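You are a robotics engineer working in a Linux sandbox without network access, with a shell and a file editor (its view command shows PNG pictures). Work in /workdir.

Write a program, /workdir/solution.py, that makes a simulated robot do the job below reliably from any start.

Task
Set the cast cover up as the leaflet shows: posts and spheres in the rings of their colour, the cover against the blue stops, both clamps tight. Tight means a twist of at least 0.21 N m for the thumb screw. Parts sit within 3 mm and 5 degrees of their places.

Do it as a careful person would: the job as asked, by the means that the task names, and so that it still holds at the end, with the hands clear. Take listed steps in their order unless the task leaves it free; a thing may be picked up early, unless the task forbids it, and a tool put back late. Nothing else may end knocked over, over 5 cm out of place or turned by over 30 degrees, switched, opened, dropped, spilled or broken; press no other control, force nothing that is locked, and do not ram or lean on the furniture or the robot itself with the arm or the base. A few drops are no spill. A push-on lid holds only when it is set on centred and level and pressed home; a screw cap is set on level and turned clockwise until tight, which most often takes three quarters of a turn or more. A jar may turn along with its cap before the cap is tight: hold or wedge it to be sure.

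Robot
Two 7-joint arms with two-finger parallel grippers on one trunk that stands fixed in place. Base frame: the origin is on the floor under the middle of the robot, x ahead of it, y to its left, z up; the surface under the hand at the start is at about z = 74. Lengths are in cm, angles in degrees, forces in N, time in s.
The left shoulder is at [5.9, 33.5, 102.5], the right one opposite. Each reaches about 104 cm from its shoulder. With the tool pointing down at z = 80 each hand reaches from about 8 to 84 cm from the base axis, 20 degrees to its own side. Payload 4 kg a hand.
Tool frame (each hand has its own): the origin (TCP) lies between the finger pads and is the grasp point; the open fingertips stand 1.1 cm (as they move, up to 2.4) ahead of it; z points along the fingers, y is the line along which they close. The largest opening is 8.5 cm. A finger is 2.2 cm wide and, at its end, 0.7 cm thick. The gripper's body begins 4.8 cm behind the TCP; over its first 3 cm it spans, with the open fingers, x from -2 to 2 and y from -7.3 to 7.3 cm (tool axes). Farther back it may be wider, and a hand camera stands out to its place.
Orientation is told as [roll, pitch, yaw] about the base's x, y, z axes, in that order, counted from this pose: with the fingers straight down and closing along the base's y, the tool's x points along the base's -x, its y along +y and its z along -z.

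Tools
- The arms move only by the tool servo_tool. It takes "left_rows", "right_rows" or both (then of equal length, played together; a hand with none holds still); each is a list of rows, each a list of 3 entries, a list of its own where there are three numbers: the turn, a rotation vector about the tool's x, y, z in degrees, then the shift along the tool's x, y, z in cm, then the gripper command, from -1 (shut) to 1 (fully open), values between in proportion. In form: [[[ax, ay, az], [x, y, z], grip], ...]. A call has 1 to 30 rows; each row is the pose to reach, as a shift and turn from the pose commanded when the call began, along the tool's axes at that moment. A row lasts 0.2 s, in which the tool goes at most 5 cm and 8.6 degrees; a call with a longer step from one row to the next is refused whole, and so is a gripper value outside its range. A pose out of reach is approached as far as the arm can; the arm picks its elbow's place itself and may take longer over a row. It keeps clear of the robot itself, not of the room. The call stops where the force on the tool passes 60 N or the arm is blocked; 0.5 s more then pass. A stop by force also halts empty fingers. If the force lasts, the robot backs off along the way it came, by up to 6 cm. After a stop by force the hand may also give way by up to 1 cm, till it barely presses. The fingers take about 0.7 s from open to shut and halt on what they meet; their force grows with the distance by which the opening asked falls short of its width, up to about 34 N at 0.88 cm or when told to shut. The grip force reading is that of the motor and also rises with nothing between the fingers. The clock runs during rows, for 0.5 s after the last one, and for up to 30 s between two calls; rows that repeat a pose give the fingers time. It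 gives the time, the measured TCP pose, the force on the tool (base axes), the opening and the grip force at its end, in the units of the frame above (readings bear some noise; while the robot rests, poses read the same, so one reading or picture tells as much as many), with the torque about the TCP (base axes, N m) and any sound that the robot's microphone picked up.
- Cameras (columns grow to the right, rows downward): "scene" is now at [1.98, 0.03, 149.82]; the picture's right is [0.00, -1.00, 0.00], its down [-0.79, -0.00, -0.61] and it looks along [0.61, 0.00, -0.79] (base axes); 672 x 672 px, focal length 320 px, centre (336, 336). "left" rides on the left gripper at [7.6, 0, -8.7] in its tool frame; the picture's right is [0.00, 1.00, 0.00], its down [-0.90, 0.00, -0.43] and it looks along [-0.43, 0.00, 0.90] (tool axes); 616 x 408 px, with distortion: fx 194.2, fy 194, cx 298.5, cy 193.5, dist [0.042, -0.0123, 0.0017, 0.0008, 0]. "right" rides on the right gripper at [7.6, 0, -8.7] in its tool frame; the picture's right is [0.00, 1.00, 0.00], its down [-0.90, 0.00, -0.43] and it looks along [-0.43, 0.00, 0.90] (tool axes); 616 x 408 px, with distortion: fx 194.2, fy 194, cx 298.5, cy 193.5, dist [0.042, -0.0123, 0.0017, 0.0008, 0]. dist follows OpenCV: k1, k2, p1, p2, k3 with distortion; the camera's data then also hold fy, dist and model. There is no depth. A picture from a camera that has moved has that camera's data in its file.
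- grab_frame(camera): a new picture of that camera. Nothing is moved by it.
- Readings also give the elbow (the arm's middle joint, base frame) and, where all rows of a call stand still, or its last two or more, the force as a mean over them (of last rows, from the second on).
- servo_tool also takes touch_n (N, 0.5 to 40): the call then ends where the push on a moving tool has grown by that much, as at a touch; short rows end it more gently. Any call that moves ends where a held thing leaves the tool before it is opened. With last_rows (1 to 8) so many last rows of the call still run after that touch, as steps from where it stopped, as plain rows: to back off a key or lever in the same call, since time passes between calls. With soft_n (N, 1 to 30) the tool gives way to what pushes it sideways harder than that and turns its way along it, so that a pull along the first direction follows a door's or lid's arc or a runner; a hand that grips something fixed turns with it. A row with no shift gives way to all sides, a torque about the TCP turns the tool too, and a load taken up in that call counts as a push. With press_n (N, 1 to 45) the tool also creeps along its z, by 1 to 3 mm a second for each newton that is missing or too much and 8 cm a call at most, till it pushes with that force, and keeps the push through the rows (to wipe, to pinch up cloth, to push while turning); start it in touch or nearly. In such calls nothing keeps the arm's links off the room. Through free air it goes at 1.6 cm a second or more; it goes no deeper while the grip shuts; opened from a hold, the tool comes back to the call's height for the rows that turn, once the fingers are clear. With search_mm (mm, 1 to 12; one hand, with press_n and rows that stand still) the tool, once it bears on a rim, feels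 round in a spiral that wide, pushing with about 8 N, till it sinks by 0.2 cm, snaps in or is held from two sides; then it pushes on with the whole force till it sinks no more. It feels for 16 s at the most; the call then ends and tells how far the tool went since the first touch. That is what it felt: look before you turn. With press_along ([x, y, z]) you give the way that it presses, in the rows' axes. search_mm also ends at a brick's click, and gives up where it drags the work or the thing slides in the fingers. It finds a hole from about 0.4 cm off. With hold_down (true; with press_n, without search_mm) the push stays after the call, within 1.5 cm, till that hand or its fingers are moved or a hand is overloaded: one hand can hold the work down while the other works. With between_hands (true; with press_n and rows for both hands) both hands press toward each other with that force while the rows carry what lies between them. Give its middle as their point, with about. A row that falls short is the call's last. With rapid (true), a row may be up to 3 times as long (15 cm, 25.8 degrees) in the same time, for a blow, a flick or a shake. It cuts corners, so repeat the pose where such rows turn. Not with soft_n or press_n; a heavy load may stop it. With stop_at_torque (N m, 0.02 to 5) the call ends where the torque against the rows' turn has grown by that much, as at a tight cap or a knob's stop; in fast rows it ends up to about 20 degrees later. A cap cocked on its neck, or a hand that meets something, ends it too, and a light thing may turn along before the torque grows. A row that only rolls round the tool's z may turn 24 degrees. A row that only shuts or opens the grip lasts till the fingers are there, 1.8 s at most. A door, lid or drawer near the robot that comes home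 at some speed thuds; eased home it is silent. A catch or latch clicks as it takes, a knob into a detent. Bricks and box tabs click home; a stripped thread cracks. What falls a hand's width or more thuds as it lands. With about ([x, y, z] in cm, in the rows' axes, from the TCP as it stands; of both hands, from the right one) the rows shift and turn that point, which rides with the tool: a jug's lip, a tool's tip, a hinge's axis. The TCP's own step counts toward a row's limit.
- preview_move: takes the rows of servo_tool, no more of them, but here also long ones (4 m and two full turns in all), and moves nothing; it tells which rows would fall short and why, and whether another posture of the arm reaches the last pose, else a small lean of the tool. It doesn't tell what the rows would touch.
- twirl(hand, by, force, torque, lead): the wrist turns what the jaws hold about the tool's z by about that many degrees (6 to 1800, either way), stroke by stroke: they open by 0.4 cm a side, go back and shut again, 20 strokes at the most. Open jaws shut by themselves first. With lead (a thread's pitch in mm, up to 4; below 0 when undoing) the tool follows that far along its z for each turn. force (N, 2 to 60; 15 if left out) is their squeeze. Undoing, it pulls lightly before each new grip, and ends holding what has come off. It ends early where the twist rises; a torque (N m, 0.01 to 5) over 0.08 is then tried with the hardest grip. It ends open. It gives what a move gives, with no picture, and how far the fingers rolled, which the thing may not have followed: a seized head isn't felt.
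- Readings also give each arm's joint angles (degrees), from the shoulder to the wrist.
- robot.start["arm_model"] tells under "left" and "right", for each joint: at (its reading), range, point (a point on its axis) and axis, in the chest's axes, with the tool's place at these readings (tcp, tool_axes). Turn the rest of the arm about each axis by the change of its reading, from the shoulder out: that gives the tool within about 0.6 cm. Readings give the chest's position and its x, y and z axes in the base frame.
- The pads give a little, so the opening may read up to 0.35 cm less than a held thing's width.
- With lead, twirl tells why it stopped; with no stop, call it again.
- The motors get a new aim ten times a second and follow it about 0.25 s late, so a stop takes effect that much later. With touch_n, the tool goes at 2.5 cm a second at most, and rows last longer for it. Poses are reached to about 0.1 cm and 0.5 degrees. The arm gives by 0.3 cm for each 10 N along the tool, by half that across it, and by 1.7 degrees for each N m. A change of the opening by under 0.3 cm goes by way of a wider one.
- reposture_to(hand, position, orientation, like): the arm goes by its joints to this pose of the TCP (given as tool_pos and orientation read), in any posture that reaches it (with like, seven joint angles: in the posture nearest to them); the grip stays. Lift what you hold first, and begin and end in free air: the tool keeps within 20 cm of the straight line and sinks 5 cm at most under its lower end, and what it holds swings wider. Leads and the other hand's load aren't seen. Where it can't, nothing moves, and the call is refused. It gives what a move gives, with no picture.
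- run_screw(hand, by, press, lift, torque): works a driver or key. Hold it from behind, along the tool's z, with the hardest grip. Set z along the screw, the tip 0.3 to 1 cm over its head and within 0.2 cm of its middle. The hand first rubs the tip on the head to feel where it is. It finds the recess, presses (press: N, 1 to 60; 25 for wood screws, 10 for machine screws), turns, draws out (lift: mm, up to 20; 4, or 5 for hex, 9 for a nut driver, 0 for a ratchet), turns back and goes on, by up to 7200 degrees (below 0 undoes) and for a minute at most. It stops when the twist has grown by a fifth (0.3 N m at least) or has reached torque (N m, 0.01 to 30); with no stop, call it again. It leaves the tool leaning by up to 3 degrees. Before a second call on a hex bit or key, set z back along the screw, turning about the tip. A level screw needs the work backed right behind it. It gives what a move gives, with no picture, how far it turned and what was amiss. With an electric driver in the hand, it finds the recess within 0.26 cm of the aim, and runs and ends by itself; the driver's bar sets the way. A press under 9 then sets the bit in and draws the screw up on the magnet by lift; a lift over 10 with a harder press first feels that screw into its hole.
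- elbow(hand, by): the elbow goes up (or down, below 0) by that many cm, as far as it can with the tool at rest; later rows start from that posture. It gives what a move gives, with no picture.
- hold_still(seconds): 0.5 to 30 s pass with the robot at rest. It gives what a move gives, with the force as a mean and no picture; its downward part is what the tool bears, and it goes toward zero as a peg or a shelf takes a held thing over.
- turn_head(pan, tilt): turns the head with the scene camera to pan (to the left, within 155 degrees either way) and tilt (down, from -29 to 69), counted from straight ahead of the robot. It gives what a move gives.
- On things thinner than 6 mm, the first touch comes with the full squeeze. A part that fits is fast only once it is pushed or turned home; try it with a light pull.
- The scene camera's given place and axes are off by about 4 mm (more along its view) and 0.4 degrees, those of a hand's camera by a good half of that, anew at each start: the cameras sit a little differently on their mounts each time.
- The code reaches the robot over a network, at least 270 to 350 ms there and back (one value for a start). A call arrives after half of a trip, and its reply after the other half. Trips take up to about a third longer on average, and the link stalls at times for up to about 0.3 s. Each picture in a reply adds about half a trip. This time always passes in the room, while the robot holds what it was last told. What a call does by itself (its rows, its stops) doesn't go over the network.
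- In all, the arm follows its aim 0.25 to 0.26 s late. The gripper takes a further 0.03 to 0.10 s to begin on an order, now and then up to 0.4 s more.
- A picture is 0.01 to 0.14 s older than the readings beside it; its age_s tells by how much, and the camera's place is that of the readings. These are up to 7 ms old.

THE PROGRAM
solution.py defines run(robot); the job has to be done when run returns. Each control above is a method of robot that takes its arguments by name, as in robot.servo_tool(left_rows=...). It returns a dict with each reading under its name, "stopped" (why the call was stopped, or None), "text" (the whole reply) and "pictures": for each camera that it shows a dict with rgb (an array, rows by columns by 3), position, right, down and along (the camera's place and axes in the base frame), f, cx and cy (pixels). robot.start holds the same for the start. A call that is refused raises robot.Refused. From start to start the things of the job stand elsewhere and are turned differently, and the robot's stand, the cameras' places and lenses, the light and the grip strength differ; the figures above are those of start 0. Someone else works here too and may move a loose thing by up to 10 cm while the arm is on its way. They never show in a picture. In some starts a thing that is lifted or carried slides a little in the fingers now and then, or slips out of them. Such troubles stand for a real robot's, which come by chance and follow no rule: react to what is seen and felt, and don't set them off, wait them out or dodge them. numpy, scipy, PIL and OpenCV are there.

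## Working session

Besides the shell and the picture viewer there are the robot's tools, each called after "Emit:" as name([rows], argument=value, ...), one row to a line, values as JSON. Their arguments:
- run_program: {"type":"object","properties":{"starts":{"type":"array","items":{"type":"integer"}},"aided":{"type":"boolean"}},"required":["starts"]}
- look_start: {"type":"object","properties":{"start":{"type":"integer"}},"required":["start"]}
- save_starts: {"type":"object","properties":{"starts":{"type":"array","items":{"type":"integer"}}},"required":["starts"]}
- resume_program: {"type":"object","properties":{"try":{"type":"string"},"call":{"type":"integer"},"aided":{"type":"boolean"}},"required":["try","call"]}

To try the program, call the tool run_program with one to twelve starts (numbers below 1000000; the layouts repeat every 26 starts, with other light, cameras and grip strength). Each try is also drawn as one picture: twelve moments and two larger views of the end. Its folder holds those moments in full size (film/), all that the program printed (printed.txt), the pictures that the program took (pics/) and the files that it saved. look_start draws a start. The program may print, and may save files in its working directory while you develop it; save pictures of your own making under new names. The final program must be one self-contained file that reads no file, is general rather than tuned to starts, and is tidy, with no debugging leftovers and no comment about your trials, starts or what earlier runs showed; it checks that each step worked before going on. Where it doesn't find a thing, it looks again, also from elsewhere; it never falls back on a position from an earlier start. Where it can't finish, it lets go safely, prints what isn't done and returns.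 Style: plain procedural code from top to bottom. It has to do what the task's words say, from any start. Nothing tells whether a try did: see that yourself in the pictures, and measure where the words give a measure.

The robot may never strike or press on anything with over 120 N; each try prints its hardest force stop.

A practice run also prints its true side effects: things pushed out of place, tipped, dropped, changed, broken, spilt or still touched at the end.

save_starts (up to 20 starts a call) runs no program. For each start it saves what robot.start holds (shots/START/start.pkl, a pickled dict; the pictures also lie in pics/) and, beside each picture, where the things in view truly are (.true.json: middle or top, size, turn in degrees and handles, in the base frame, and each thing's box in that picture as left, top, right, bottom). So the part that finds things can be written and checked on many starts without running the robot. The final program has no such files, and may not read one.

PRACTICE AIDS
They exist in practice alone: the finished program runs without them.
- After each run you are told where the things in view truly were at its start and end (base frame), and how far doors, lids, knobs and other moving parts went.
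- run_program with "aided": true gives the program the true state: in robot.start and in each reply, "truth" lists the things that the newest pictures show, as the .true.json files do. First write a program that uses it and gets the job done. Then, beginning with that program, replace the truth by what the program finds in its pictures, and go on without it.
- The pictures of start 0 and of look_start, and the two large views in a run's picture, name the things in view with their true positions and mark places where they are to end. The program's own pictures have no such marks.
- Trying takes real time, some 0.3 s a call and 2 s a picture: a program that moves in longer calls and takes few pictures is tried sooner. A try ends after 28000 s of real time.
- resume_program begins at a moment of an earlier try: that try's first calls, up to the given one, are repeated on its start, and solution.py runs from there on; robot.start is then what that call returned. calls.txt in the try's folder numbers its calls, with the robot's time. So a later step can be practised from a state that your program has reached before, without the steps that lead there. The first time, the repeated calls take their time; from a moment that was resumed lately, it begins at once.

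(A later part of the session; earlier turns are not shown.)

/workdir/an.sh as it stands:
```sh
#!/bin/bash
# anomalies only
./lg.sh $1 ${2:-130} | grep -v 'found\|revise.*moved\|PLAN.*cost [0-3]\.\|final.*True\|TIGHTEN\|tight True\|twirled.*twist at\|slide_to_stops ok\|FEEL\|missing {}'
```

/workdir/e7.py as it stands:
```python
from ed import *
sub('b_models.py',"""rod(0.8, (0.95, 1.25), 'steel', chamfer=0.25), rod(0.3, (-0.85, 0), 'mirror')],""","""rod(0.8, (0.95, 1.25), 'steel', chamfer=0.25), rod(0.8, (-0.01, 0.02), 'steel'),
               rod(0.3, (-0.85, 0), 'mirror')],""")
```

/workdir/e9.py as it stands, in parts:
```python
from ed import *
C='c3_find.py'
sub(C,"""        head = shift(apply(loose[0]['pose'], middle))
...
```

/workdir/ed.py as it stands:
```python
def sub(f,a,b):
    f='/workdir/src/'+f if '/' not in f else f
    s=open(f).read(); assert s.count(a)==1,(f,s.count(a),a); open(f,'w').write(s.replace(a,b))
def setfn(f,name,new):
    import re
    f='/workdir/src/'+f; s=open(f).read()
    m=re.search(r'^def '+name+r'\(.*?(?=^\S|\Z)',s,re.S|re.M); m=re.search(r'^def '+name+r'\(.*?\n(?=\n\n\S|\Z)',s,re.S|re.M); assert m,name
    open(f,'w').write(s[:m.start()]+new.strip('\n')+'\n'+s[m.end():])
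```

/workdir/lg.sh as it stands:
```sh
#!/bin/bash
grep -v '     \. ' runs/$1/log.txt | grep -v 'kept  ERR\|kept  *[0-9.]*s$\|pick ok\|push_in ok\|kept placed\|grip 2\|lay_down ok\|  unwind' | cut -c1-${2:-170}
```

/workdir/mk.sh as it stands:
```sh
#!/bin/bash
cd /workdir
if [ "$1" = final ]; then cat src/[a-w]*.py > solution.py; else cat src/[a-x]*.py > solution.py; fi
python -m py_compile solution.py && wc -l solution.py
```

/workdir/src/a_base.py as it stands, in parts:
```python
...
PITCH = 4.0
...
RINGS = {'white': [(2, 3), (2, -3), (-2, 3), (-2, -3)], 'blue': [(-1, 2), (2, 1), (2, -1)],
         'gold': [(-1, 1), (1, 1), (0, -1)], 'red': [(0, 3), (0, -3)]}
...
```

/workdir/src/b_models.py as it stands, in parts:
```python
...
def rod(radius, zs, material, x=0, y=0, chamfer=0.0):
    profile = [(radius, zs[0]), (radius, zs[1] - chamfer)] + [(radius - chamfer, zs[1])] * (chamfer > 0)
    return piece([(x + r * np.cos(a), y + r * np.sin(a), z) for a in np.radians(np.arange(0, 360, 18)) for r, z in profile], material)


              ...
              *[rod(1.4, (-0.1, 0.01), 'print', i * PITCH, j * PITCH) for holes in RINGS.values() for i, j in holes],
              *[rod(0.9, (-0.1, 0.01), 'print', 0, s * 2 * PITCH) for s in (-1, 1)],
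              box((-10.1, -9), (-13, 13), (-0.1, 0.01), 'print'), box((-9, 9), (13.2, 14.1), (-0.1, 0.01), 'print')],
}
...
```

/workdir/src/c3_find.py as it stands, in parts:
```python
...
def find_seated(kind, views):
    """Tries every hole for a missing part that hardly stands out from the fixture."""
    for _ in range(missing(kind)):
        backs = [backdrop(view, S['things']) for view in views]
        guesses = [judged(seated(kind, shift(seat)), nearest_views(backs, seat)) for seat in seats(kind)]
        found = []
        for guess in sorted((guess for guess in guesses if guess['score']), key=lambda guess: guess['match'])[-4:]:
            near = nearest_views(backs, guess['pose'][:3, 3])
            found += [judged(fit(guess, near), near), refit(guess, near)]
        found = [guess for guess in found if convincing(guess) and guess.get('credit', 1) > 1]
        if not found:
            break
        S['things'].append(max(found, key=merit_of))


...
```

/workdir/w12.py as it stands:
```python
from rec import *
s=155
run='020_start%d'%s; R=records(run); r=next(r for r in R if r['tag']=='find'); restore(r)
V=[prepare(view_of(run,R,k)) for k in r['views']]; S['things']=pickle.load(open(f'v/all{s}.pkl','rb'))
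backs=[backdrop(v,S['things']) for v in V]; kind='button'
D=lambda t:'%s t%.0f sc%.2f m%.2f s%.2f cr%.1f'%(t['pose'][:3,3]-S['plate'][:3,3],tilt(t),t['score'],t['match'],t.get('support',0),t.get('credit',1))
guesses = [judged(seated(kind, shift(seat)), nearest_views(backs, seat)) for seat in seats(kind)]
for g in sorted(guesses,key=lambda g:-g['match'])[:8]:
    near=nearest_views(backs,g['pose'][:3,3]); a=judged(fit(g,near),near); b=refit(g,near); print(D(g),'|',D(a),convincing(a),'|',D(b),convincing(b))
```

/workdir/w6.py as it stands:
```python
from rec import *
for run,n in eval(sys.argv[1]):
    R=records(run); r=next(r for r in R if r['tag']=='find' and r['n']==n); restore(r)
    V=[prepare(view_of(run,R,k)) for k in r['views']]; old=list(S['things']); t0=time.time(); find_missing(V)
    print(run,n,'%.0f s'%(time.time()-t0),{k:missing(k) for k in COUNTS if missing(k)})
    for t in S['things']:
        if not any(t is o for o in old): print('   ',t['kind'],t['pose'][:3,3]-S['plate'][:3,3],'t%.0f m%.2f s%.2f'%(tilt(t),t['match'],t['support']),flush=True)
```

```bash
cd /workdir && export OMP_NUM_THREADS=1; python - <<'E'
from ed import *
sub('b_models.py',"""              *[rod(0.9, (-0.1, 0.01), 'print', 0, s * 2 * PITCH) for s in (-1, 1)],
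""","""              *[rod(radius, (-0.1, top), material, i * PITCH, j * PITCH) for i, j in RINGS['white']
                for radius, top, material in ((1.35, 0.012, 'white'), (1.0, 0.014, 'plate'), (0.5, 0.016, 'hole'))],
              *[rod(0.9, (-0.1, 0.01), 'print', 0, s * 2 * PITCH) for s in (-1, 1)],
""")
sub('c3_find.py',"key=lambda guess: guess['match'])[-4:]","key=lambda guess: guess['match'])[-6:]")
E
python w12.py;  python w6.py "[('019_start83',n) for n in (253,284)]+[('019_start140',335)]"
```

```text
[-0.95 28.49  0.4 ] t0 sc2.24 m0.14 s0.00 cr1.2 | [-1.07 28.36  0.4 ] t0 sc3.55 m0.21 s0.33 cr1.2 True | [-1.07 28.36  0.4 ] t0 sc3.55 m0.21 s0.33 cr1.2 True
[-0.92 23.29  0.4 ] t0 sc0.00 m0.00 s0.00 cr1.2 | [-0.91 23.29  0.4 ] t0 sc0.00 m0.00 s0.00 cr1.2 False | [-0.3  23.66  0.99] t179 sc1.20 m0.20 s0.12 cr1.0 False
[-0. -8.  0.] t0 sc-2.64 m-0.12 s0.00 cr1.2 | [ 0.01 -8.09  0.  ] t0 sc-2.44 m-0.11 s0.28 cr1.2 False | [-0.02 -7.96 -0.17] t11 sc-1.64 m-0.08 s0.31 cr1.0 False
[0. 8. 0.] t0 sc-2.73 m-0.12 s0.00 cr1.2 | [0.03 8.08 0.  ] t0 sc-2.64 m-0.11 s0.27 cr1.2 False | [0.07 8.12 0.75] t169 sc-1.24 m-0.06 s0.31 cr1.0 False
[-4.  4.  0.] t0 sc-3.17 m-0.15 s0.00 cr1.2 | [-3.92  4.1   0.  ] t0 sc-4.10 m-0.19 s0.21 cr1.2 False | [-3.94  4.04  0.8 ] t178 sc-3.56 m-0.18 s0.23 cr1.0 False
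[-0. -4.  0.] t0 sc-4.64 m-0.20 s0.00 cr1.2 | [ 0.08 -4.13  0.  ] t0 sc-5.45 m-0.24 s0.21 cr1.2 False | [-0.16 -4.24 -0.45] t35 sc-5.20 m-0.27 s0.36 cr1.0 False
[4. 4. 0.] t0 sc-5.41 m-0.22 s0.00 cr1.2 | [4.04 4.14 0.  ] t0 sc-6.30 m-0.26 s0.20 cr1.2 False | [ 3.81  4.12 -0.57] t29 sc-3.87 m-0.20 s0.35 cr1.0 False
[ -1.43 -28.51   0.4 ] t0 sc-0.48 m-0.24 s0.00 cr1.2 | [ -1.42 -28.54   0.4 ] t0 sc-0.37 m-0.18 s0.33 cr1.2 False | [ -1.38 -28.56   1.36] t175 sc-0.30 m-0.16 s0.35 cr1.0 False
019_start83 253 2 s {}
    button [5.37 0.23 1.25] t180 m0.11 s0.29
019_start83 284 7 s {}
    button [5.35 0.24 1.25] t180 m0.25 s0.34
019_start140 335 2 s {}
    button [ 4.73 15.76  0.8 ] t90 m0.10 s0.24
```

```bash
cd /workdir && ./mk.sh && free -m | head -2
```

```text
2026 solution.py
               total        used        free      shared  buff/cache   available
Mem:            3984         332        3529          13         352        3652
```

Emit:
run_program(starts=[83,140,223,97,127,155], aided=true)

```text
start 83: the program ran to its end; ended at 1679 s after 669 calls; force stops 0; side effects: none; picture: runs/021_start83/film.png
truly, at the start (base frame, cm): standoff middle [56.0, 19.6, 75.9], turned 161.0 degrees; rest button middle [58.0, 23.8, 74.8], turned -82.0 degrees; standoff middle [60.3, 15.2, 75.9], turned -63.0 degrees; rest button middle [34.8, 50.3, 75.0], turned 157.0 degrees; standoff middle [24.8, 21.9, 75.9], turned -100.0 degrees; rest button middle [47.0, 28.4, 74.8], turned 115.0 degrees; stop post middle [39.8, 56.0, 77.1], turned -77.0 degrees; stop post middle [44.8, 52.9, 77.1], turned -88.0 degrees; stop post middle [47.1, 31.9, 75.0], turned 65.0 degrees; datum sphere middle [29.5, -8.7, 77.3], turned -40.0 degrees; datum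 sphere middle [26.9, -16.8, 77.3], turned 110.0 degrees; datum sphere middle [41.9, -18.4, 78.0], turned -88.0 degrees; datum sphere middle [42.1, -23.6, 78.0], turned -88.0 degrees; cast gearbox cover middle [57.8, 41.6, 75.7], turned -97.0 degrees; heel pillar middle [30.0, 13.9, 77.3], turned 18.0 degrees; clamp strap middle [26.3, 1.6, 74.6], turned 92.0 degrees
truly, at the end (base frame, cm): standoff middle [38.0, 15.0, 76.2], turned -170.0 degrees; stop post middle [38.0, 19.0, 77.5], turned 91.0 degrees; stop post middle [50.0, 7.0, 77.5], turned 148.0 degrees; datum sphere middle [34.0, -1.0, 77.6], turned 104.0 degrees; datum sphere middle [34.0, 23.0, 77.6], turned -117.0 degrees; datum sphere middle [50.0, 23.0, 77.6], turned -163.0 degrees; datum sphere middle [50.0, -1.0, 77.6], turned -89.0 degrees; cast gearbox cover middle [42.9, 11.3, 81.0], turned -90.0 degrees; heel pillar middle [42.0, 23.0, 77.6], turned -34.0 degrees; clamp strap middle [42.0, 19.3, 80.6], turned 90.0 degrees; heel pillar middle [42.0, -1.0, 77.6], turned 60.0 degrees; clamp strap middle [42.0, 2.7, 80.6], turned -90.0 degrees; thumb screw middle [42.0, 19.0, 79.0], turned 44.0 degrees; thumb screw middle [42.0, 3.0, 79.0], turned 151.0 degrees; sphere holder middle [39.3, -18.5, 75.0], turned -88.0 degrees; clamp holder middle [53.0, -17.5, 75.8], turned -90.0 degrees
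Done.

start 140: the program ran to its end; ended at 1972 s after 828 calls; force stops 0; side effects: none; picture: runs/021_start140/film.png
truly, at the start (base frame, cm): standoff middle [41.2, 10.9, 75.9], turned -59.0 degrees; rest button middle [47.4, 33.7, 75.0], turned -44.0 degrees; standoff middle [68.1, 32.8, 75.9], turned 40.0 degrees; rest button middle [44.6, 4.9, 75.0], turned -49.0 degrees; standoff middle [45.0, -11.5, 75.9], turned 146.0 degrees; rest button middle [37.8, 17.2, 75.0], turned -174.0 degrees; stop post middle [53.5, 30.1, 77.1], turned -62.0 degrees; stop post middle [57.9, 30.9, 75.0], turned 175.0 degrees; stop post middle [62.3, 10.9, 75.0], turned -167.0 degrees; datum sphere middle [50.7, -38.1, 78.0], turned -90.0 degrees; datum sphere middle [50.3, -50.0, 77.3], turned -65.0 degrees; datum sphere middle [55.9, -38.1, 78.0], turned -90.0 degrees; datum sphere middle [56.0, -50.6, 77.3], turned -58.0 degrees; cast gearbox cover middle [71.0, 16.6, 75.7], turned 88.0 degrees; heel pillar middle [52.0, -24.7, 77.3], turned -46.0 degrees; clamp strap middle [60.6, -15.4, 76.2], turned 30.0 degrees
truly, at the end (base frame, cm): standoff middle [53.0, -5.0, 76.2], turned -45.0 degrees; stop post middle [53.0, -1.0, 77.4], turned -96.0 degrees; stop post middle [65.0, -5.0, 77.5], turned 93.0 degrees; stop post middle [65.0, -13.0, 77.5], turned -16.0 degrees; datum sphere middle [49.0, 3.0, 77.6], turned -78.0 degrees; datum sphere middle [65.0, -21.0, 77.6], turned -50.0 degrees; datum sphere middle [65.0, 3.0, 77.6], turned -29.0 degrees; datum sphere middle [49.0, -21.0, 77.6], turned -127.0 degrees; cast gearbox cover middle [57.9, -8.8, 81.0], turned -90.0 degrees; heel pillar middle [57.0, 3.0, 77.6], turned -40.0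 degrees; clamp strap middle [57.0, -0.8, 80.6], turned 90.0 degrees; heel pillar middle [57.0, -21.0, 77.6], turned -25.0 degrees; clamp strap middle [57.0, -17.3, 80.6], turned -90.0 degrees; thumb screw middle [57.0, -17.0, 79.0], turned 129.0 degrees; thumb screw middle [57.0, -1.0, 79.0], turned -28.0 degrees; standoff holder middle [51.0, 19.5, 75.0], turned -90.0 degrees
Done.

start 223: the program ran to its end; ended at 1527 s after 615 calls; force stops 0; side effects: none; picture: runs/021_start223/film.png
truly, at the start (base frame, cm): standoff middle [41.6, 28.6, 76.5], turned -102.0 degrees; rest button middle [59.6, 44.4, 75.0], turned 34.0 degrees; standoff middle [40.6, 4.3, 75.0], turned 93.0 degrees; rest button middle [51.2, 44.2, 75.0], turned -6.0 degrees; standoff middle [44.7, 9.8, 75.9], turned 48.0 degrees; rest button middle [71.6, 18.7, 75.0], turned 84.0 degrees; stop post middle [43.1, 48.3, 77.1], turned -102.0 degrees; stop post middle [63.9, 35.1, 77.1], turned -33.0 degrees; stop post middle [73.6, 22.8, 77.1], turned 95.0 degrees; datum sphere middle [42.6, -23.2, 77.3], turned -118.0 degrees; datum sphere middle [41.8, -29.9, 77.3], turned -30.0 degrees; datum sphere middle [55.6, -22.5, 78.0], turned -90.0 degrees; datum sphere middle [46.4, -37.3, 77.3], turned -114.0 degrees; cast gearbox cover middle [76.2, 38.5, 75.7], turned -113.0 degrees; heel pillar middle [41.7, -9.7, 77.3], turned 84.0 degrees; clamp strap middle [55.0, 2.1, 76.2], turned -7.0 degrees
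truly, at the end (base frame, cm): stop post middle [53.0, 14.0, 77.5], turned -169.0 degrees; stop post middle [65.0, 10.0, 77.4], turned 46.0 degrees; stop post middle [65.0, 2.0, 77.5], turned 71.0 degrees; datum sphere middle [49.0, 18.0, 77.6], turned 164.0 degrees; datum sphere middle [65.0, -6.0, 77.6], turned -142.0 degrees; datum sphere middle [65.0, 18.0, 77.6], turned -150.0 degrees; datum sphere middle [49.0, -6.0, 77.6], turned -163.0 degrees; cast gearbox cover middle [57.8, 6.3, 81.0], turned -90.0 degrees; heel pillar middle [57.0, -6.0, 77.6], turned 94.0 degrees; clamp strap middle [57.1, 14.3, 80.6], turned 91.0 degrees; heel pillar middle [57.0, 18.0, 77.6], turned -86.0 degrees; clamp strap middle [57.0, -2.3, 80.6], turned -90.0 degrees; thumb screw middle [57.0, 14.0, 79.0], turned 166.0 degrees; thumb screw middle [57.0, -2.0, 79.0], turned 76.0 degrees; sphere holder middle [53.0, -22.5, 75.0], turned -90.0 degrees; standoff holder middle [49.3, 32.4, 75.0], turned -74.0 degrees
Done.

start 97: the program ran to its end; ended at 1510 s after 604 calls; force stops 0; side effects: none; picture: runs/021_start97/film.png
truly, at the start (base frame, cm): standoff middle [30.7, 54.0, 75.9], turned -25.0 degrees; rest button middle [29.3, 20.3, 75.0], turned -176.0 degrees; standoff middle [28.0, 12.6, 75.9], turned -71.0 degrees; rest button middle [36.6, 23.2, 75.0], turned -31.0 degrees; standoff middle [29.5, 24.0, 75.9], turned -124.0 degrees; rest button middle [40.2, 48.0, 75.0], turned -65.0 degrees; stop post middle [36.1, 45.1, 77.1], turned -101.0 degrees; stop post middle [41.2, 34.5, 77.8], turned -90.0 degrees; stop post middle [41.2, 29.3, 77.8], turned -90.0 degrees; datum sphere middle [27.6, -13.5, 77.3], turned 93.0 degrees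; datum sphere middle [26.4, -23.1, 77.3], turned 78.0 degrees; datum sphere middle [35.2, -10.1, 77.3], turned -151.0 degrees; datum sphere middle [40.6, -27.7, 78.0], turned -90.0 degrees; cast gearbox cover middle [54.0, 36.3, 75.7], turned -91.0 degrees; heel pillar middle [28.1, 8.3, 77.3], turned 56.0 degrees; clamp strap middle [31.0, -34.7, 74.6], turned 174.0 degrees
truly, at the end (base frame, cm): stop post middle [38.0, 14.0, 77.4], turned 109.0 degrees; stop post middle [50.1, 10.0, 77.5], turned 150.0 degrees; stop post middle [50.1, 2.0, 77.5], turned 120.0 degrees; datum sphere middle [50.0, 18.0, 77.6], turned -156.0 degrees; datum sphere middle [34.0, 18.0, 77.6], turned -142.0 degrees; datum sphere middle [34.0, -6.0, 77.6], turned -135.0 degrees; datum sphere middle [50.0, -6.0, 77.6], turned -90.0 degrees; cast gearbox cover middle [42.9, 6.2, 81.0], turned -90.0 degrees; heel pillar middle [42.0, 18.0, 77.6], turned -70.0 degrees; clamp strap middle [42.0, -2.3, 80.6], turned -90.0 degrees; heel pillar middle [42.0, -6.0, 77.6], turned -101.0 degrees; clamp strap middle [42.0, 14.3, 80.6], turned 90.0 degrees; thumb screw middle [42.0, -2.0, 79.0], turned 150.0 degrees; thumb screw middle [42.0, 14.0, 79.0], turned -70.0 degrees; clamp holder middle [53.0, -22.5, 75.8], turned -90.0 degrees; sphere holder middle [38.0, -22.5, 75.0], turned -90.0 degrees
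Done.

start 127: the program ran to its end; ended at 1380 s after 558 calls; force stops 0; side effects: none; picture: runs/021_start127/film.png
truly, at the start (base frame, cm): standoff middle [46.8, 43.1, 75.9], turned 84.0 degrees; rest button middle [59.6, 34.2, 75.0], turned -22.0 degrees; standoff middle [31.2, 34.8, 75.9], turned -122.0 degrees; rest button middle [27.9, -1.8, 75.0], turned 56.0 degrees; standoff middle [30.6, 24.9, 75.9], turned 67.0 degrees; rest button middle [33.0, -13.7, 75.0], turned 40.0 degrees; stop post middle [48.2, 27.8, 77.8], turned -92.0 degrees; stop post middle [48.0, 22.6, 77.8], turned -92.0 degrees; stop post middle [62.9, -1.0, 77.1], turned -95.0 degrees; datum sphere middle [32.6, -30.0, 77.3], turned -145.0 degrees; datum sphere middle [32.7, -36.3, 77.3], turned 122.0 degrees; datum sphere middle [46.7, -32.0, 78.0], turned -93.0 degrees; datum sphere middle [39.2, -48.2, 77.3], turned -80.0 degrees; cast gearbox cover middle [59.2, 23.9, 75.7], turned -94.0 degrees; heel pillar middle [38.1, -42.8, 77.3], turned -72.0 degrees; clamp strap middle [55.5, -23.9, 75.6], turned -94.0 degrees
truly, at the end (base frame, cm): stop post middle [43.0, 4.0, 77.4], turned -122.0 degrees; stop post middle [55.0, -8.0, 77.4], turned -77.0 degrees; stop post middle [55.0, 0.0, 77.4], turned -53.0 degrees; datum sphere middle [39.0, -16.0, 77.6], turned -136.0 degrees; datum sphere middle [39.0, 8.0, 77.6], turned -54.0 degrees; datum sphere middle [55.0, 8.0, 77.6], turned 162.0 degrees; datum sphere middle [55.0, -16.0, 77.6], turned -69.0 degrees; cast gearbox cover middle [47.8, -3.8, 81.0], turned -90.0 degrees; heel pillar middle [47.0, -16.0, 77.6], turned -101.0 degrees; clamp strap middle [47.0, 4.3, 80.6], turned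 90.0 degrees; heel pillar middle [47.0, 8.0, 77.6], turned -97.0 degrees; clamp strap middle [47.0, -12.3, 80.6], turned -90.0 degrees; thumb screw middle [47.0, 4.0, 79.0], turned -121.0 degrees; thumb screw middle [47.0, -12.0, 79.0], turned 21.0 degrees; sphere holder middle [44.1, -31.8, 75.0], turned -93.0 degrees; standoff holder middle [42.8, 22.8, 75.0], turned -92.0 degrees
Done.

start 155: the program ran to its end; ended at 1604 s after 662 calls; force stops 0; side effects: none; picture: runs/021_start155/film.png
truly, at the start (base frame, cm): standoff middle [52.0, 21.5, 76.6], turned 134.0 degrees; rest button middle [62.3, 45.4, 75.0], turned -157.0 degrees; standoff middle [40.3, 17.8, 75.9], turned 83.0 degrees; rest button middle [50.8, 34.3, 76.1], turned 121.0 degrees; standoff middle [39.5, 8.7, 75.9], turned 125.0 degrees; rest button middle [53.4, 43.6, 75.0], turned 34.0 degrees; stop post middle [39.1, 47.8, 77.1], turned -113.0 degrees; stop post middle [58.8, 39.9, 77.1], turned -57.0 degrees; stop post middle [51.1, 29.3, 77.8], turned -90.0 degrees; datum sphere middle [36.4, -10.2, 77.3], turned -24.0 degrees; datum sphere middle [36.3, -22.5, 77.3], turned 24.0 degrees; datum sphere middle [50.6, -22.5, 78.0], turned -90.0 degrees; datum sphere middle [36.4, -28.1, 77.3], turned 139.0 degrees; cast gearbox cover middle [64.4, 29.5, 75.7], turned -92.0 degrees; heel pillar middle [50.4, -40.3, 77.3], turned -99.0 degrees; clamp strap middle [48.1, -11.8, 74.6], turned -179.0 degrees
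truly, at the end (base frame, cm): standoff middle [48.0, 10.0, 76.2], turned 33.0 degrees; stop post middle [48.0, 14.0, 77.4], turned 169.0 degrees; stop post middle [60.0, 10.0, 77.4], turned 35.0 degrees; stop post middle [60.0, 2.0, 77.4], turned -120.0 degrees; datum sphere middle [60.0, 18.0, 77.6], turned -119.0 degrees; datum sphere middle [44.0, 18.0, 77.6], turned 150.0 degrees; datum sphere middle [60.0, -6.0, 77.6], turned -95.0 degrees; datum sphere middle [44.0, -6.0, 77.6], turned 95.0 degrees; cast gearbox cover middle [52.9, 6.1, 81.0], turned -90.0 degrees; heel pillar middle [52.0, 18.0, 77.6], turned -147.0 degrees; clamp strap middle [52.0, 14.3, 80.6], turned 90.0 degrees; heel pillar middle [52.0, -6.0, 77.6], turned -12.0 degrees; clamp strap middle [52.1, -2.2, 80.6], turned -91.0 degrees; thumb screw middle [52.0, -2.0, 79.0], turned 152.0 degrees; thumb screw middle [52.0, 14.0, 79.0], turned 42.0 degrees; standoff holder middle [45.8, 34.5, 75.0], turned -90.0 degrees
Done.
```

```bash
cd /workdir; for s in 83 140 223 97 127 155; do echo "== $s"; ./an.sh 021_start$s 140; done
```

```text
== 83
142  285.5 PLAN button [16.11 12.87 -0.81] t90 left to [19.51  3.29 -0.8 ]  cost 6.5 lean 0 0 gap 0.90 28.7s
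159  342.9 PLAN button [19.41  3.18 -0.8 ] t90 left to [4.  4.  2.5]  cost 6.5 lean 60 -30 gap 0.50 1.0s
200  430.9 PLAN button [ 4.78 17.39 -0.8 ] t90 left to [18.01  7.29 -0.8 ]  cost 7.2 lean 0 0 gap 0.50 5.9s
216  464.1 PLAN button [18.01  7.29 -0.8 ] t90 left to [ 0.  -4.   2.5]  cost 6.3 lean 60 -30 gap 0.90 0.4s
445  913.6   push_screw_in ok off [-0.01 -0.02  0.79]
460  936.7   GO FAILED left [-0.    9.26 17.06] [ 28.6 153.7] [ 39.  52. -43.]
460  936.7 SEARCH
514 1046.4   push_screw_in ok off [-0.    0.04  0.69]
633 1617.3 SEARCH
669 1678.7 END real 2040 s None
== 140
 41   96.6   pick FAILED lean 10 gap 0.90
 41   96.6 SEARCH
 75  143.8   revise strap [ 6.73 -4.47  0.01] t0 GONE   15.2s
181  373.8   GO FAILED right [-12.96 -42.    23.39] [41.5 45.4] [ 50.  71. -47.]
185  384.2 SEARCH
267  527.7 PLAN button [-12.4   14.    -0.35] t180 left to [-11.96  56.2   -0.8 ]  cost 14.4 lean -30 60 gap 0.90 10.3s
276  557.6 PLAN button [-12.38  14.04  -0.35] t180 left to [-11.96  56.2   -0.8 ]  cost 14.4 lean -30 60 gap 0.90 8.6s
285  584.8 PLAN button [-12.39  14.05  -0.35] t180 left to [-11.96  56.2   -0.8 ]  cost 14.4 lean -30 60 gap 0.90 9.6s
392  800.5   GO FAILED left [ 0.19  0.33 12.94] [ 29.2 178.1] [68. 77. 76.]
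392  800.5 SEARCH
530 1069.2   pick FAILED lean 10 gap 0.90
530 1069.2 SEARCH
631 1267.8   push_screw_in ok off [-0.03  0.    0.66]
674 1349.4   push_screw_in ok off [-0.    0.15  0.81]
792 1910.4 SEARCH
828 1972.2 END real 2400 s None
== 223
 53  107.9 PLAN strap [ 6.42 -2.35  0.01] t0 right to [ -5.9  -49.4   -1.59]  cost 4.2 lean 0 0 gap 0.90 1.0s
413  799.4   push_screw_in ok off [ 0.02 -0.06  0.71]
457  885.4   push_screw_in ok off [-0.01 -0.04  0.66]
579 1462.9 SEARCH
615 1527.1 END real 1773 s None
== 97
 34   46.9 PLAN strap [7.89 2.05 0.01] t0 right to [21.75 11.47 -1.59]  cost 4.1 lean -30 -30 gap 0.90 1.2s
399  776.3   push_screw_in ok off [0.08 0.14 0.83]
450  880.0   push_screw_in ok off [ 0.08 -0.02  0.8 ]
568 1450.8 SEARCH
604 1509.5 END real 1824 s None
== 127
376  694.7   push_screw_in ok off [-0.07 -0.05  0.95]
403  747.2   push_screw_in ok off [0.03 0.03 0.76]
522 1310.8 SEARCH
558 1379.6 END real 1720 s None
== 155
384  737.8   push_screw_in ok off [-0.03 -0.04  0.64]
427  823.3   push_screw_in ok off [-0.03  0.06  0.78]
484 1299.3   revise sphere [ -8.01 -11.99   0.  ] t0 GONE placed ERR [-0.8   0.36  1.04] true tilt 84 0.3s
484 1299.3 SEARCH
625 1542.3 SEARCH
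662 1603.8 END real 1876 s None
```

View /workdir/runs/021_start140/film.png

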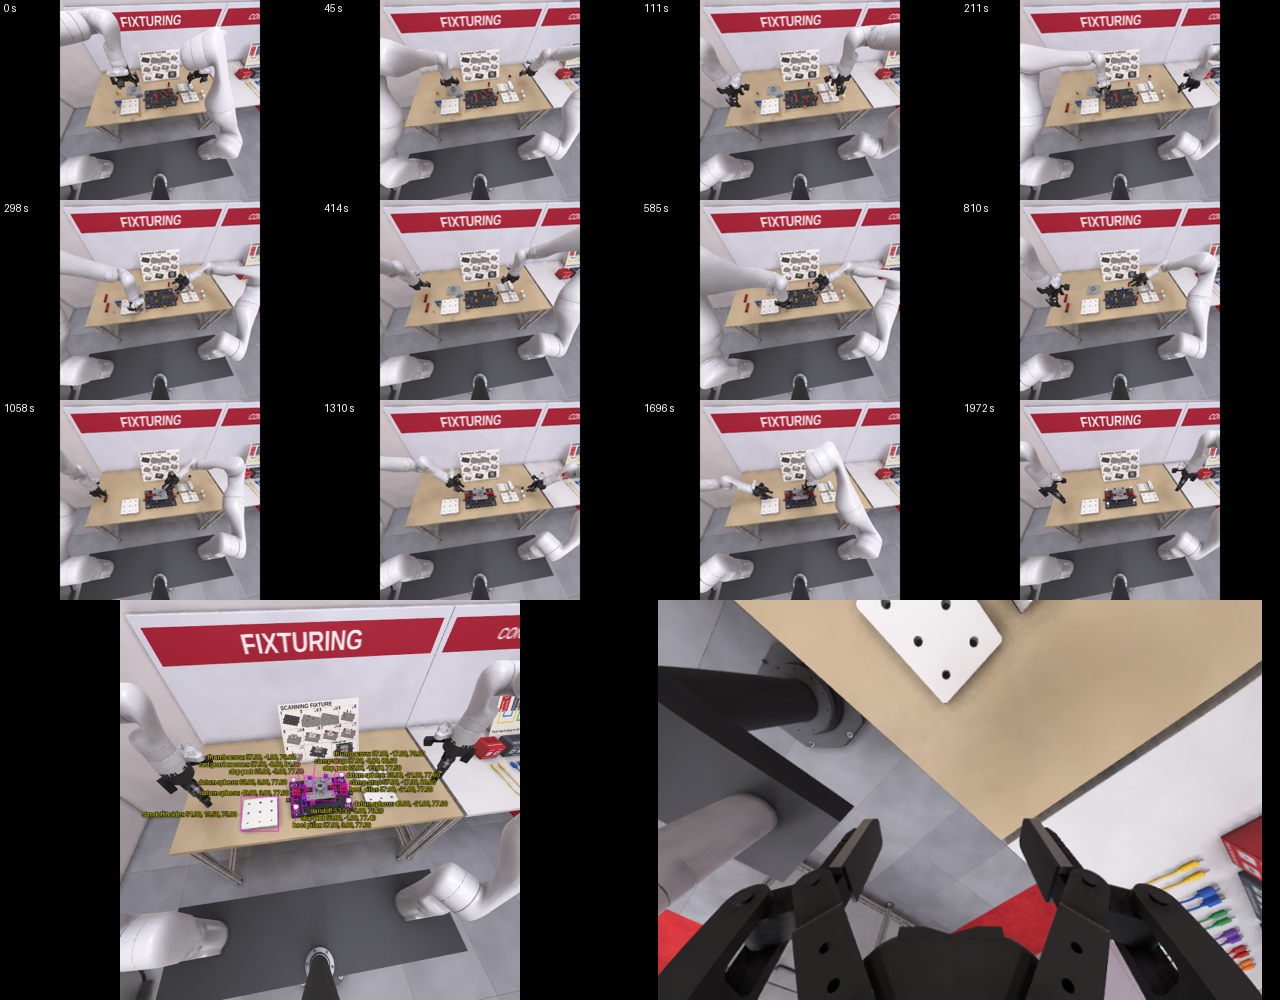

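```bash
cd /workdir && awk '$1>=466 && $1<=484' runs/021_start155/log.txt | cut -c1-230; echo; awk '$1>=519 && $1<=545' runs/021_start155/log.txt | grep -v '    \. ' | cut -c1-170; echo; awk '$1>=215 && $1<=300' runs/021_start140/log.txt | grep -v '    \. ' | cut -c1-170
```

```text
466 1253.2     . servo r 2  [-14.8  -34.04   8.84] w4.39 F [0 0 0] Tz0.01 J [ 40  30  44 119 -25  51  25]  
467 1255.9     . servo r 9 {'touch_n': 6} [-15.49 -34.18   4.76] w4.39 F [0 0 0] Tz0.02 J [ 36  35  39 122 -30  44  30]  
468 1257.3     . servo r 1  [-15.5  -34.18   4.78] w2.48 F [ 0 -1  0] Tz0.03 J [ 36  35  39 122 -30  44  30]  
469 1259.4     . servo r 6 {'touch_n': 22} [-15.42 -34.13   7.33] w2.48 F [-1  0 -1] Tz-0.01 J [ 38  32  41 121 -26  48  27]  
469 1259.4   pick ok lean -10 gap 0.90
470 1263.1     . servo l 8  [-8.04 42.14 23.66] w4.84 F [-1  0  0] Tz-0.03 J [-28  17  -8  97   3  66  64]  
471 1264.5     . servo r 2  [-15.47 -34.17  12.35] w2.48 F [0 0 0] Tz0.01 J [ 42  26  46 118 -21  56  22]  
472 1266.5     . servo r 6  [ -7.82 -11.97  14.94] w2.48 F [ 0  0 -1] Tz0.02 J [ 56  40  42  86 -29  75  -8]  
473 1270.6     . servo l 11  [-3.4   5.5  10.93] w4.84 F [ 0  0 -1] Tz-0.03 J [-29  58 -42  96 -25  52 122]  
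475 1270.6   grip 2 tip moved [-0.   -0.12 -0.89] turned [-0.7  1.3  0. ] prior ERR [0.03 0.13 1.09] true tilt 4 fit ERR [0.1  0.05 0.2 ] true tilt 4
476 1273.7     . servo r 3  [ -7.97 -11.86   8.52] w2.48 F [ 1  1 -2] Tz0.02 J [ 56  44  40  93 -34  64  -4]  
477 1274.9     . servo r 2  [ -8.01 -11.97   8.48] w2.48 F [ 0  0 -1] Tz-0.02 J [ 55  44  40  92 -34  65  -4]  
478 1276.2     . servo r 2  [ -8.05 -11.97   8.56] w2.48 F [0 0 0] Tz-0.01 J [ 56  44  40  92 -34  65  -4]  
479 1278.2     . servo r 9 {'touch_n': 8, 'soft_n': 2} [ -7.96 -12.03   7.43] w2.48 F [-1  0  0] Tz0.02 J [ 55  44  39  93 -35  63  -4] stopped in row 6 (right hand): the force on the tool changed by as much as was asked; the comm
479 1278.2   FEEL
480 1295.6     . servo r 3 {'press_n': 8, 'search_mm': 5} [ -7.8  -11.45   6.83] w2.48 F [0 0 8] Tz0.00 J [ 54  45  37  93 -34  62  -5]  the right tool went since the first touch: [0.13, 0.59, -0.6]
480 1295.6   push_in ok off [0.22 0.52 0.86]
481 1297.3     . servo r 1  [ -7.82 -11.44   6.83] w4.33 F [-1  0  0] Tz0.01 J [ 54  45  37  93 -34  62  -5]  
482 1299.3     . servo r 2  [ -6.62 -11.53  15.36] w4.33 F [0 0 0] Tz-0.01 J [ 54  39  39  85 -28  74 -10]  
484 1299.3   revise sphere [ -8.01 -11.99   0.  ] t0 GONE placed ERR [-0.8   0.36  1.04] true tilt 84 0.3s
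484 1299.3 SEARCH
484 1299.3   unwind right

522 1366.7   revise sphere [ -1.24 -28.55   0.39] t3 moved [ 0.09 -0.02 -0.01]  ERR [ 0.08 -0.07  0.02] true tilt 0 0.2s
529 1380.8   pick ok lean 3 gap 0.90
534 1387.8   grip 2 tip moved [-0.13  0.    0.02] turned [0.5 1.2 0. ] prior ERR [ 0.02 -0.07  0.03] true tilt 3 fit ERR [-0.04 -0.1   0.05] true tilt 3
537 1394.7   push_in ok off [ 0.08 -0.04  0.01]
541 1397.5   revise sphere [  7.99 -12.01   0.  ] t0 kept placed ERR [ 0.   -0.05  0.04] true tilt 0 0.2s
541 1397.5 PLAN sphere [-15.69 -28.5   -0.3 ] t0 right to [-7.99 12.01  0.  ]  cost 0.1 lean -10 -10 gap 0.90 0.2s
545 1403.7   revise sphere [-15.69 -28.5   -0.3 ] t0 kept  ERR [ 0.03 -0.04  0.04] true tilt 0 0.2s

219  426.3   revise screw [  3.7  -17.87   0.07] t95 moved [ 0.01 -0.01 -0.02]   11.7s
219  426.3   found button [-12.28  14.    -0.75] t0 m0.47 s0.30
219  426.3 FIND 7s missing {}
219  426.3 PLAN button [-9.59 42.75 -0.75] t0 left to [-4.   4.   2.5]  cost 1.0 lean 0 0 gap 0.90 0.7s
223  451.0   revise button [-9.57 42.62 -0.75] t0 moved [ 0.02 -0.13  0.  ]  ERR [-0.01 -0.08  0.06] true tilt 0 0.5s
228  462.7   pick ok lean 0 gap 0.90
233  472.2   grip 2 tip moved [-0.1  -0.11  0.26] turned [ 0.4 -0.3 -0. ] prior ERR [-0.05 -0.05 -0.01] true tilt 0 fit ERR [-0.16 -0.17  0.25] true tilt 0
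237  480.6   push_in ok off [-0.01 -0.11  0.22]
241  483.1   revise button [-4.   4.   2.5] t0 kept placed ERR [-0.04  0.    0.11] true tilt 0 0.6s
241  483.1 PLAN button [-19.33  26.27  -0.75] t0 left to [4.  4.  2.5]  cost 1.5 lean 10 10 gap 0.90 0.6s
245  489.7   revise button [-19.33  26.27  -0.75] t0 kept  ERR [-0.17  0.07  0.06] true tilt 0 0.8s
251  503.4   pick ok lean 10 gap 0.90
256  511.6   grip 2 tip moved [0. 0. 0.] turned [ 0.  0. -0.] prior ERR [ 0.16 -0.02  0.06] true tilt 1 fit ERR [ 0.16 -0.02  0.06] true tilt 1
259  518.2   push_in ok off [ 0.07 -0.07  0.04]
263  520.7   revise button [4.  4.  2.5] t0 kept placed ERR [-0.04  0.    0.11] true tilt 0 1.1s
263  520.7 PLAN button [-12.28  14.    -0.75] t0 left to [ 0.  -4.   2.5]  cost 1.6 lean 10 10 gap 0.90 0.6s
267  527.7   revise button [-12.4   14.    -0.35] t180 moved [-0.12 -0.   -0.34]  ERR [-0.14  0.1   0.06] true tilt 0 1.1s
267  527.7 PLAN button [-12.4   14.    -0.35] t180 left to [-11.96  56.2   -0.8 ]  cost 14.4 lean -30 60 gap 0.90 10.3s
272  548.2   revise button [-12.23  13.98  -0.75] t0 moved [ 0.16 -0.03  0.34]  ERR [0.02 0.08 0.06] true tilt 0 0.6s
272  548.2 PLAN button [-12.23  13.98  -0.75] t0 left to [ 0.  -4.   2.5]  cost 1.6 lean 10 10 gap 0.90 0.5s
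276  557.6   revise button [-12.38  14.04  -0.35] t180 moved [-0.14  0.06 -0.34]  ERR [-0.12  0.14  0.06] true tilt 0 0.6s
276  557.6 PLAN button [-12.38  14.04  -0.35] t180 left to [-11.96  56.2   -0.8 ]  cost 14.4 lean -30 60 gap 0.90 8.6s
280  574.7   revise button [-12.22  13.98  -0.75] t0 moved [ 0.16 -0.06  0.34]  ERR [0.04 0.08 0.06] true tilt 0 0.5s
280  574.7 PLAN button [-12.22  13.98  -0.75] t0 left to [ 0.  -4.   2.5]  cost 1.6 lean 10 10 gap 0.90 0.5s
285  584.8   revise button [-12.39  14.05  -0.35] t180 moved [-0.17  0.07 -0.34]  ERR [-0.13  0.15  0.06] true tilt 0 0.6s
285  584.8 PLAN button [-12.39  14.05  -0.35] t180 left to [-11.96  56.2   -0.8 ]  cost 14.4 lean -30 60 gap 0.90 9.6s
290  603.6   revise button [-12.26  13.99  -0.75] t0 moved [ 0.13 -0.06  0.34]  ERR [-0.    0.09  0.06] true tilt 0 1.0s
290  603.6 PLAN button [-12.26  13.99  -0.75] t0 left to [ 0.  -4.   2.5]  cost 1.6 lean 10 10 gap 0.90 0.6s
294  613.5   revise button [-12.26  13.99  -0.75] t0 kept  ERR [-0.    0.09  0.06] true tilt 0 0.5s
299  625.1   pick ok lean 10 gap 0.90
```

```bash
cd /workdir && awk '$1>=455 && $1<=460' runs/021_start83/log.txt | cut -c1-260; echo; awk '$1>=176 && $1<=185' runs/021_start140/log.txt | cut -c1-260; echo;  awk '$1>=389 && $1<=392' runs/021_start140/log.txt | cut -c1-260; grep -h 'found' runs/021_start83/log.txt runs/021_start140/log.txt | awk '$1>40'
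```

```text
455  927.6     . servo l 2  [20.75 -8.25  5.03] w4.84 F [ 0 -2  0] Tz0.03 J [ 13  65 -16  48  -7  74 107]  
456  930.3     . servo l 9 {'touch_n': 6} [19.88 -9.55  1.3 ] w4.84 F [1 0 0] Tz-0.01 J [ 14  66 -16  52  -7  68 107]  
457  931.9     . servo l 1  [19.9  -9.55  1.25] w2.97 F [-1  0  0] Tz0.03 J [ 14  66 -16  52  -7  68 107]  
458  934.0     . servo l 6 {'touch_n': 22} [19.94 -9.42  3.99] w2.97 F [0 0 0] Tz-0.01 J [ 14  64 -16  51  -6  71 106]  
458  934.0   pick ok lean 22 gap 0.90
459  935.6     . servo l 2  [19.86 -9.57  8.66] w0.00 F [0 0 0] Tz-0.02 J [ 14  61 -15  49  -8  76 105]  
460  936.7     . servo l 22  [19.85 -9.48  8.68] w0.00 F [ 0 -1  0] Tz-0.01 J [ 14  61 -15  49  -8  76 105] stopped in row 1 (left hand): the held thing left the tool; the commanded pose is now the measured one stopped in row 1 (left hand): the held thing left
460  936.7   GO FAILED left [-0.    9.26 17.06] [ 28.6 153.7] [ 39.  52. -43.]
460  936.7 SEARCH
460  936.7   unwind left

176  364.8     . servo l 10 {'touch_n': 12} [-12.33  13.98   5.79] w3.38 F [ 0  0 -1] Tz0.00 J [ 42  39  10  99 -10  43   2]  
177  366.1     . servo l 2  [-12.44  13.97   5.8 ] w3.38 F [1 1 0] Tz0.00 J [ 42  39  10  99 -10  43   2]  
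178  368.7     . servo l 9 {'touch_n': 6} [-12.42  14.02   1.86] w3.38 F [0 1 0] Tz-0.01 J [ 42  43  10 100 -10  38   2]  
179  370.2     . servo l 1  [-12.41  14.02   1.9 ] w1.58 F [0 0 1] Tz-0.02 J [ 42  43  10 100 -10  38   2]  
180  372.3     . servo l 6 {'touch_n': 22} [-12.39  14.03   4.36] w1.28 F [1 1 0] Tz0.00 J [ 42  40  10  99 -10  42   1]  
180  372.3   pick ok lean 0 gap 0.90
181  373.8     . servo r 10  [-0.42 -4.27 11.34] w3.77 F [ 2 -1  1] Tz-0.02 J [ 16  41 -11  82   9  57 -29] stopped in row 1 (left hand): the held thing left the tool; the commanded pose is now the measured one stopped in row 1 (left hand): the held thing left
181  373.8   GO FAILED right [-12.96 -42.    23.39] [41.5 45.4] [ 50.  71. -47.]
182  375.1     . servo l 1  [-12.42  13.95   8.25] w0.00 F [0 0 0] Tz-0.03 J [43 36 11 98 -8 47  0]  
183  377.5     . servo l 8  [-12.9   42.14  23.47] w0.00 F [-1  0  1] Tz0.01 J [  8  13  11 102  -3  65  49]  
184  380.8     . servo r 10  [-12.97 -41.99  23.47] w3.77 F [-1  1  0] Tz-0.02 J [-40  19 -19  95   7  67  64]  
185  384.2     . servo l 12  [-3.78  3.94 12.02] w0.00 F [ 0 -1  0] Tz0.01 J [ 34  49 -11  63   9  69  91]  
185  384.2 SEARCH
185  384.2   unwind left

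389  795.8     . servo l 1  [14.58 25.49  2.8 ] w4.18 F [0 0 0] Tz0.01 J [ 36  69  53  53 -42  70 -56]  
390  797.9     . servo l 6 {'touch_n': 22} [14.61 25.49  5.36] w4.18 F [ 1  0 -4] Tz-0.01 J [ 36  68  53  52 -40  73 -57]  
390  797.9   pick ok lean 10 gap 0.90
391  799.5     . servo l 2  [14.56 25.6  10.36] w3.13 F [0 0 1] Tz-0.03 J [ 36  64  55  49 -40  78 -57]  
392  800.5     . servo l 22  [14.6  25.58 10.33] w0.02 F [1 0 0] Tz0.03 J [ 36  64  55  49 -40  78 -57] stopped in row 1 (left hand): the held thing left the tool; the commanded pose is now the measured one stopped in row 1 (left hand): the held thing left the
392  800.5   GO FAILED left [ 0.19  0.33 12.94] [ 29.2 178.1] [68. 77. 76.]
392  800.5 SEARCH
392  800.5   unwind left
494  984.7   found screw [ 19.7  -10.8   -0.24] t81 m0.65 s0.43
 75  143.8   found strap [-0.56 -5.06  0.01] t0 m0.77 s0.56
219  426.3   found button [-12.28  14.    -0.75] t0 m0.47 s0.30
426  854.4   found cover [14.76 25.89 -1.6 ] t0 m0.94 s0.60
564 1114.9   found strap [10.99 53.5  -1.59] t0 m0.79 s0.50
616 1234.4 REFUSED reposture_to it found no way there; nothing moved
618 1241.2 REFUSED reposture_to it found no way there; nothing moved
619 1241.2 REFUSED reposture_to it found no way there; nothing moved
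620 1241.2 REFUSED reposture_to it found no way there; nothing moved
621 1241.2 REFUSED reposture_to it found no way there; nothing moved
```

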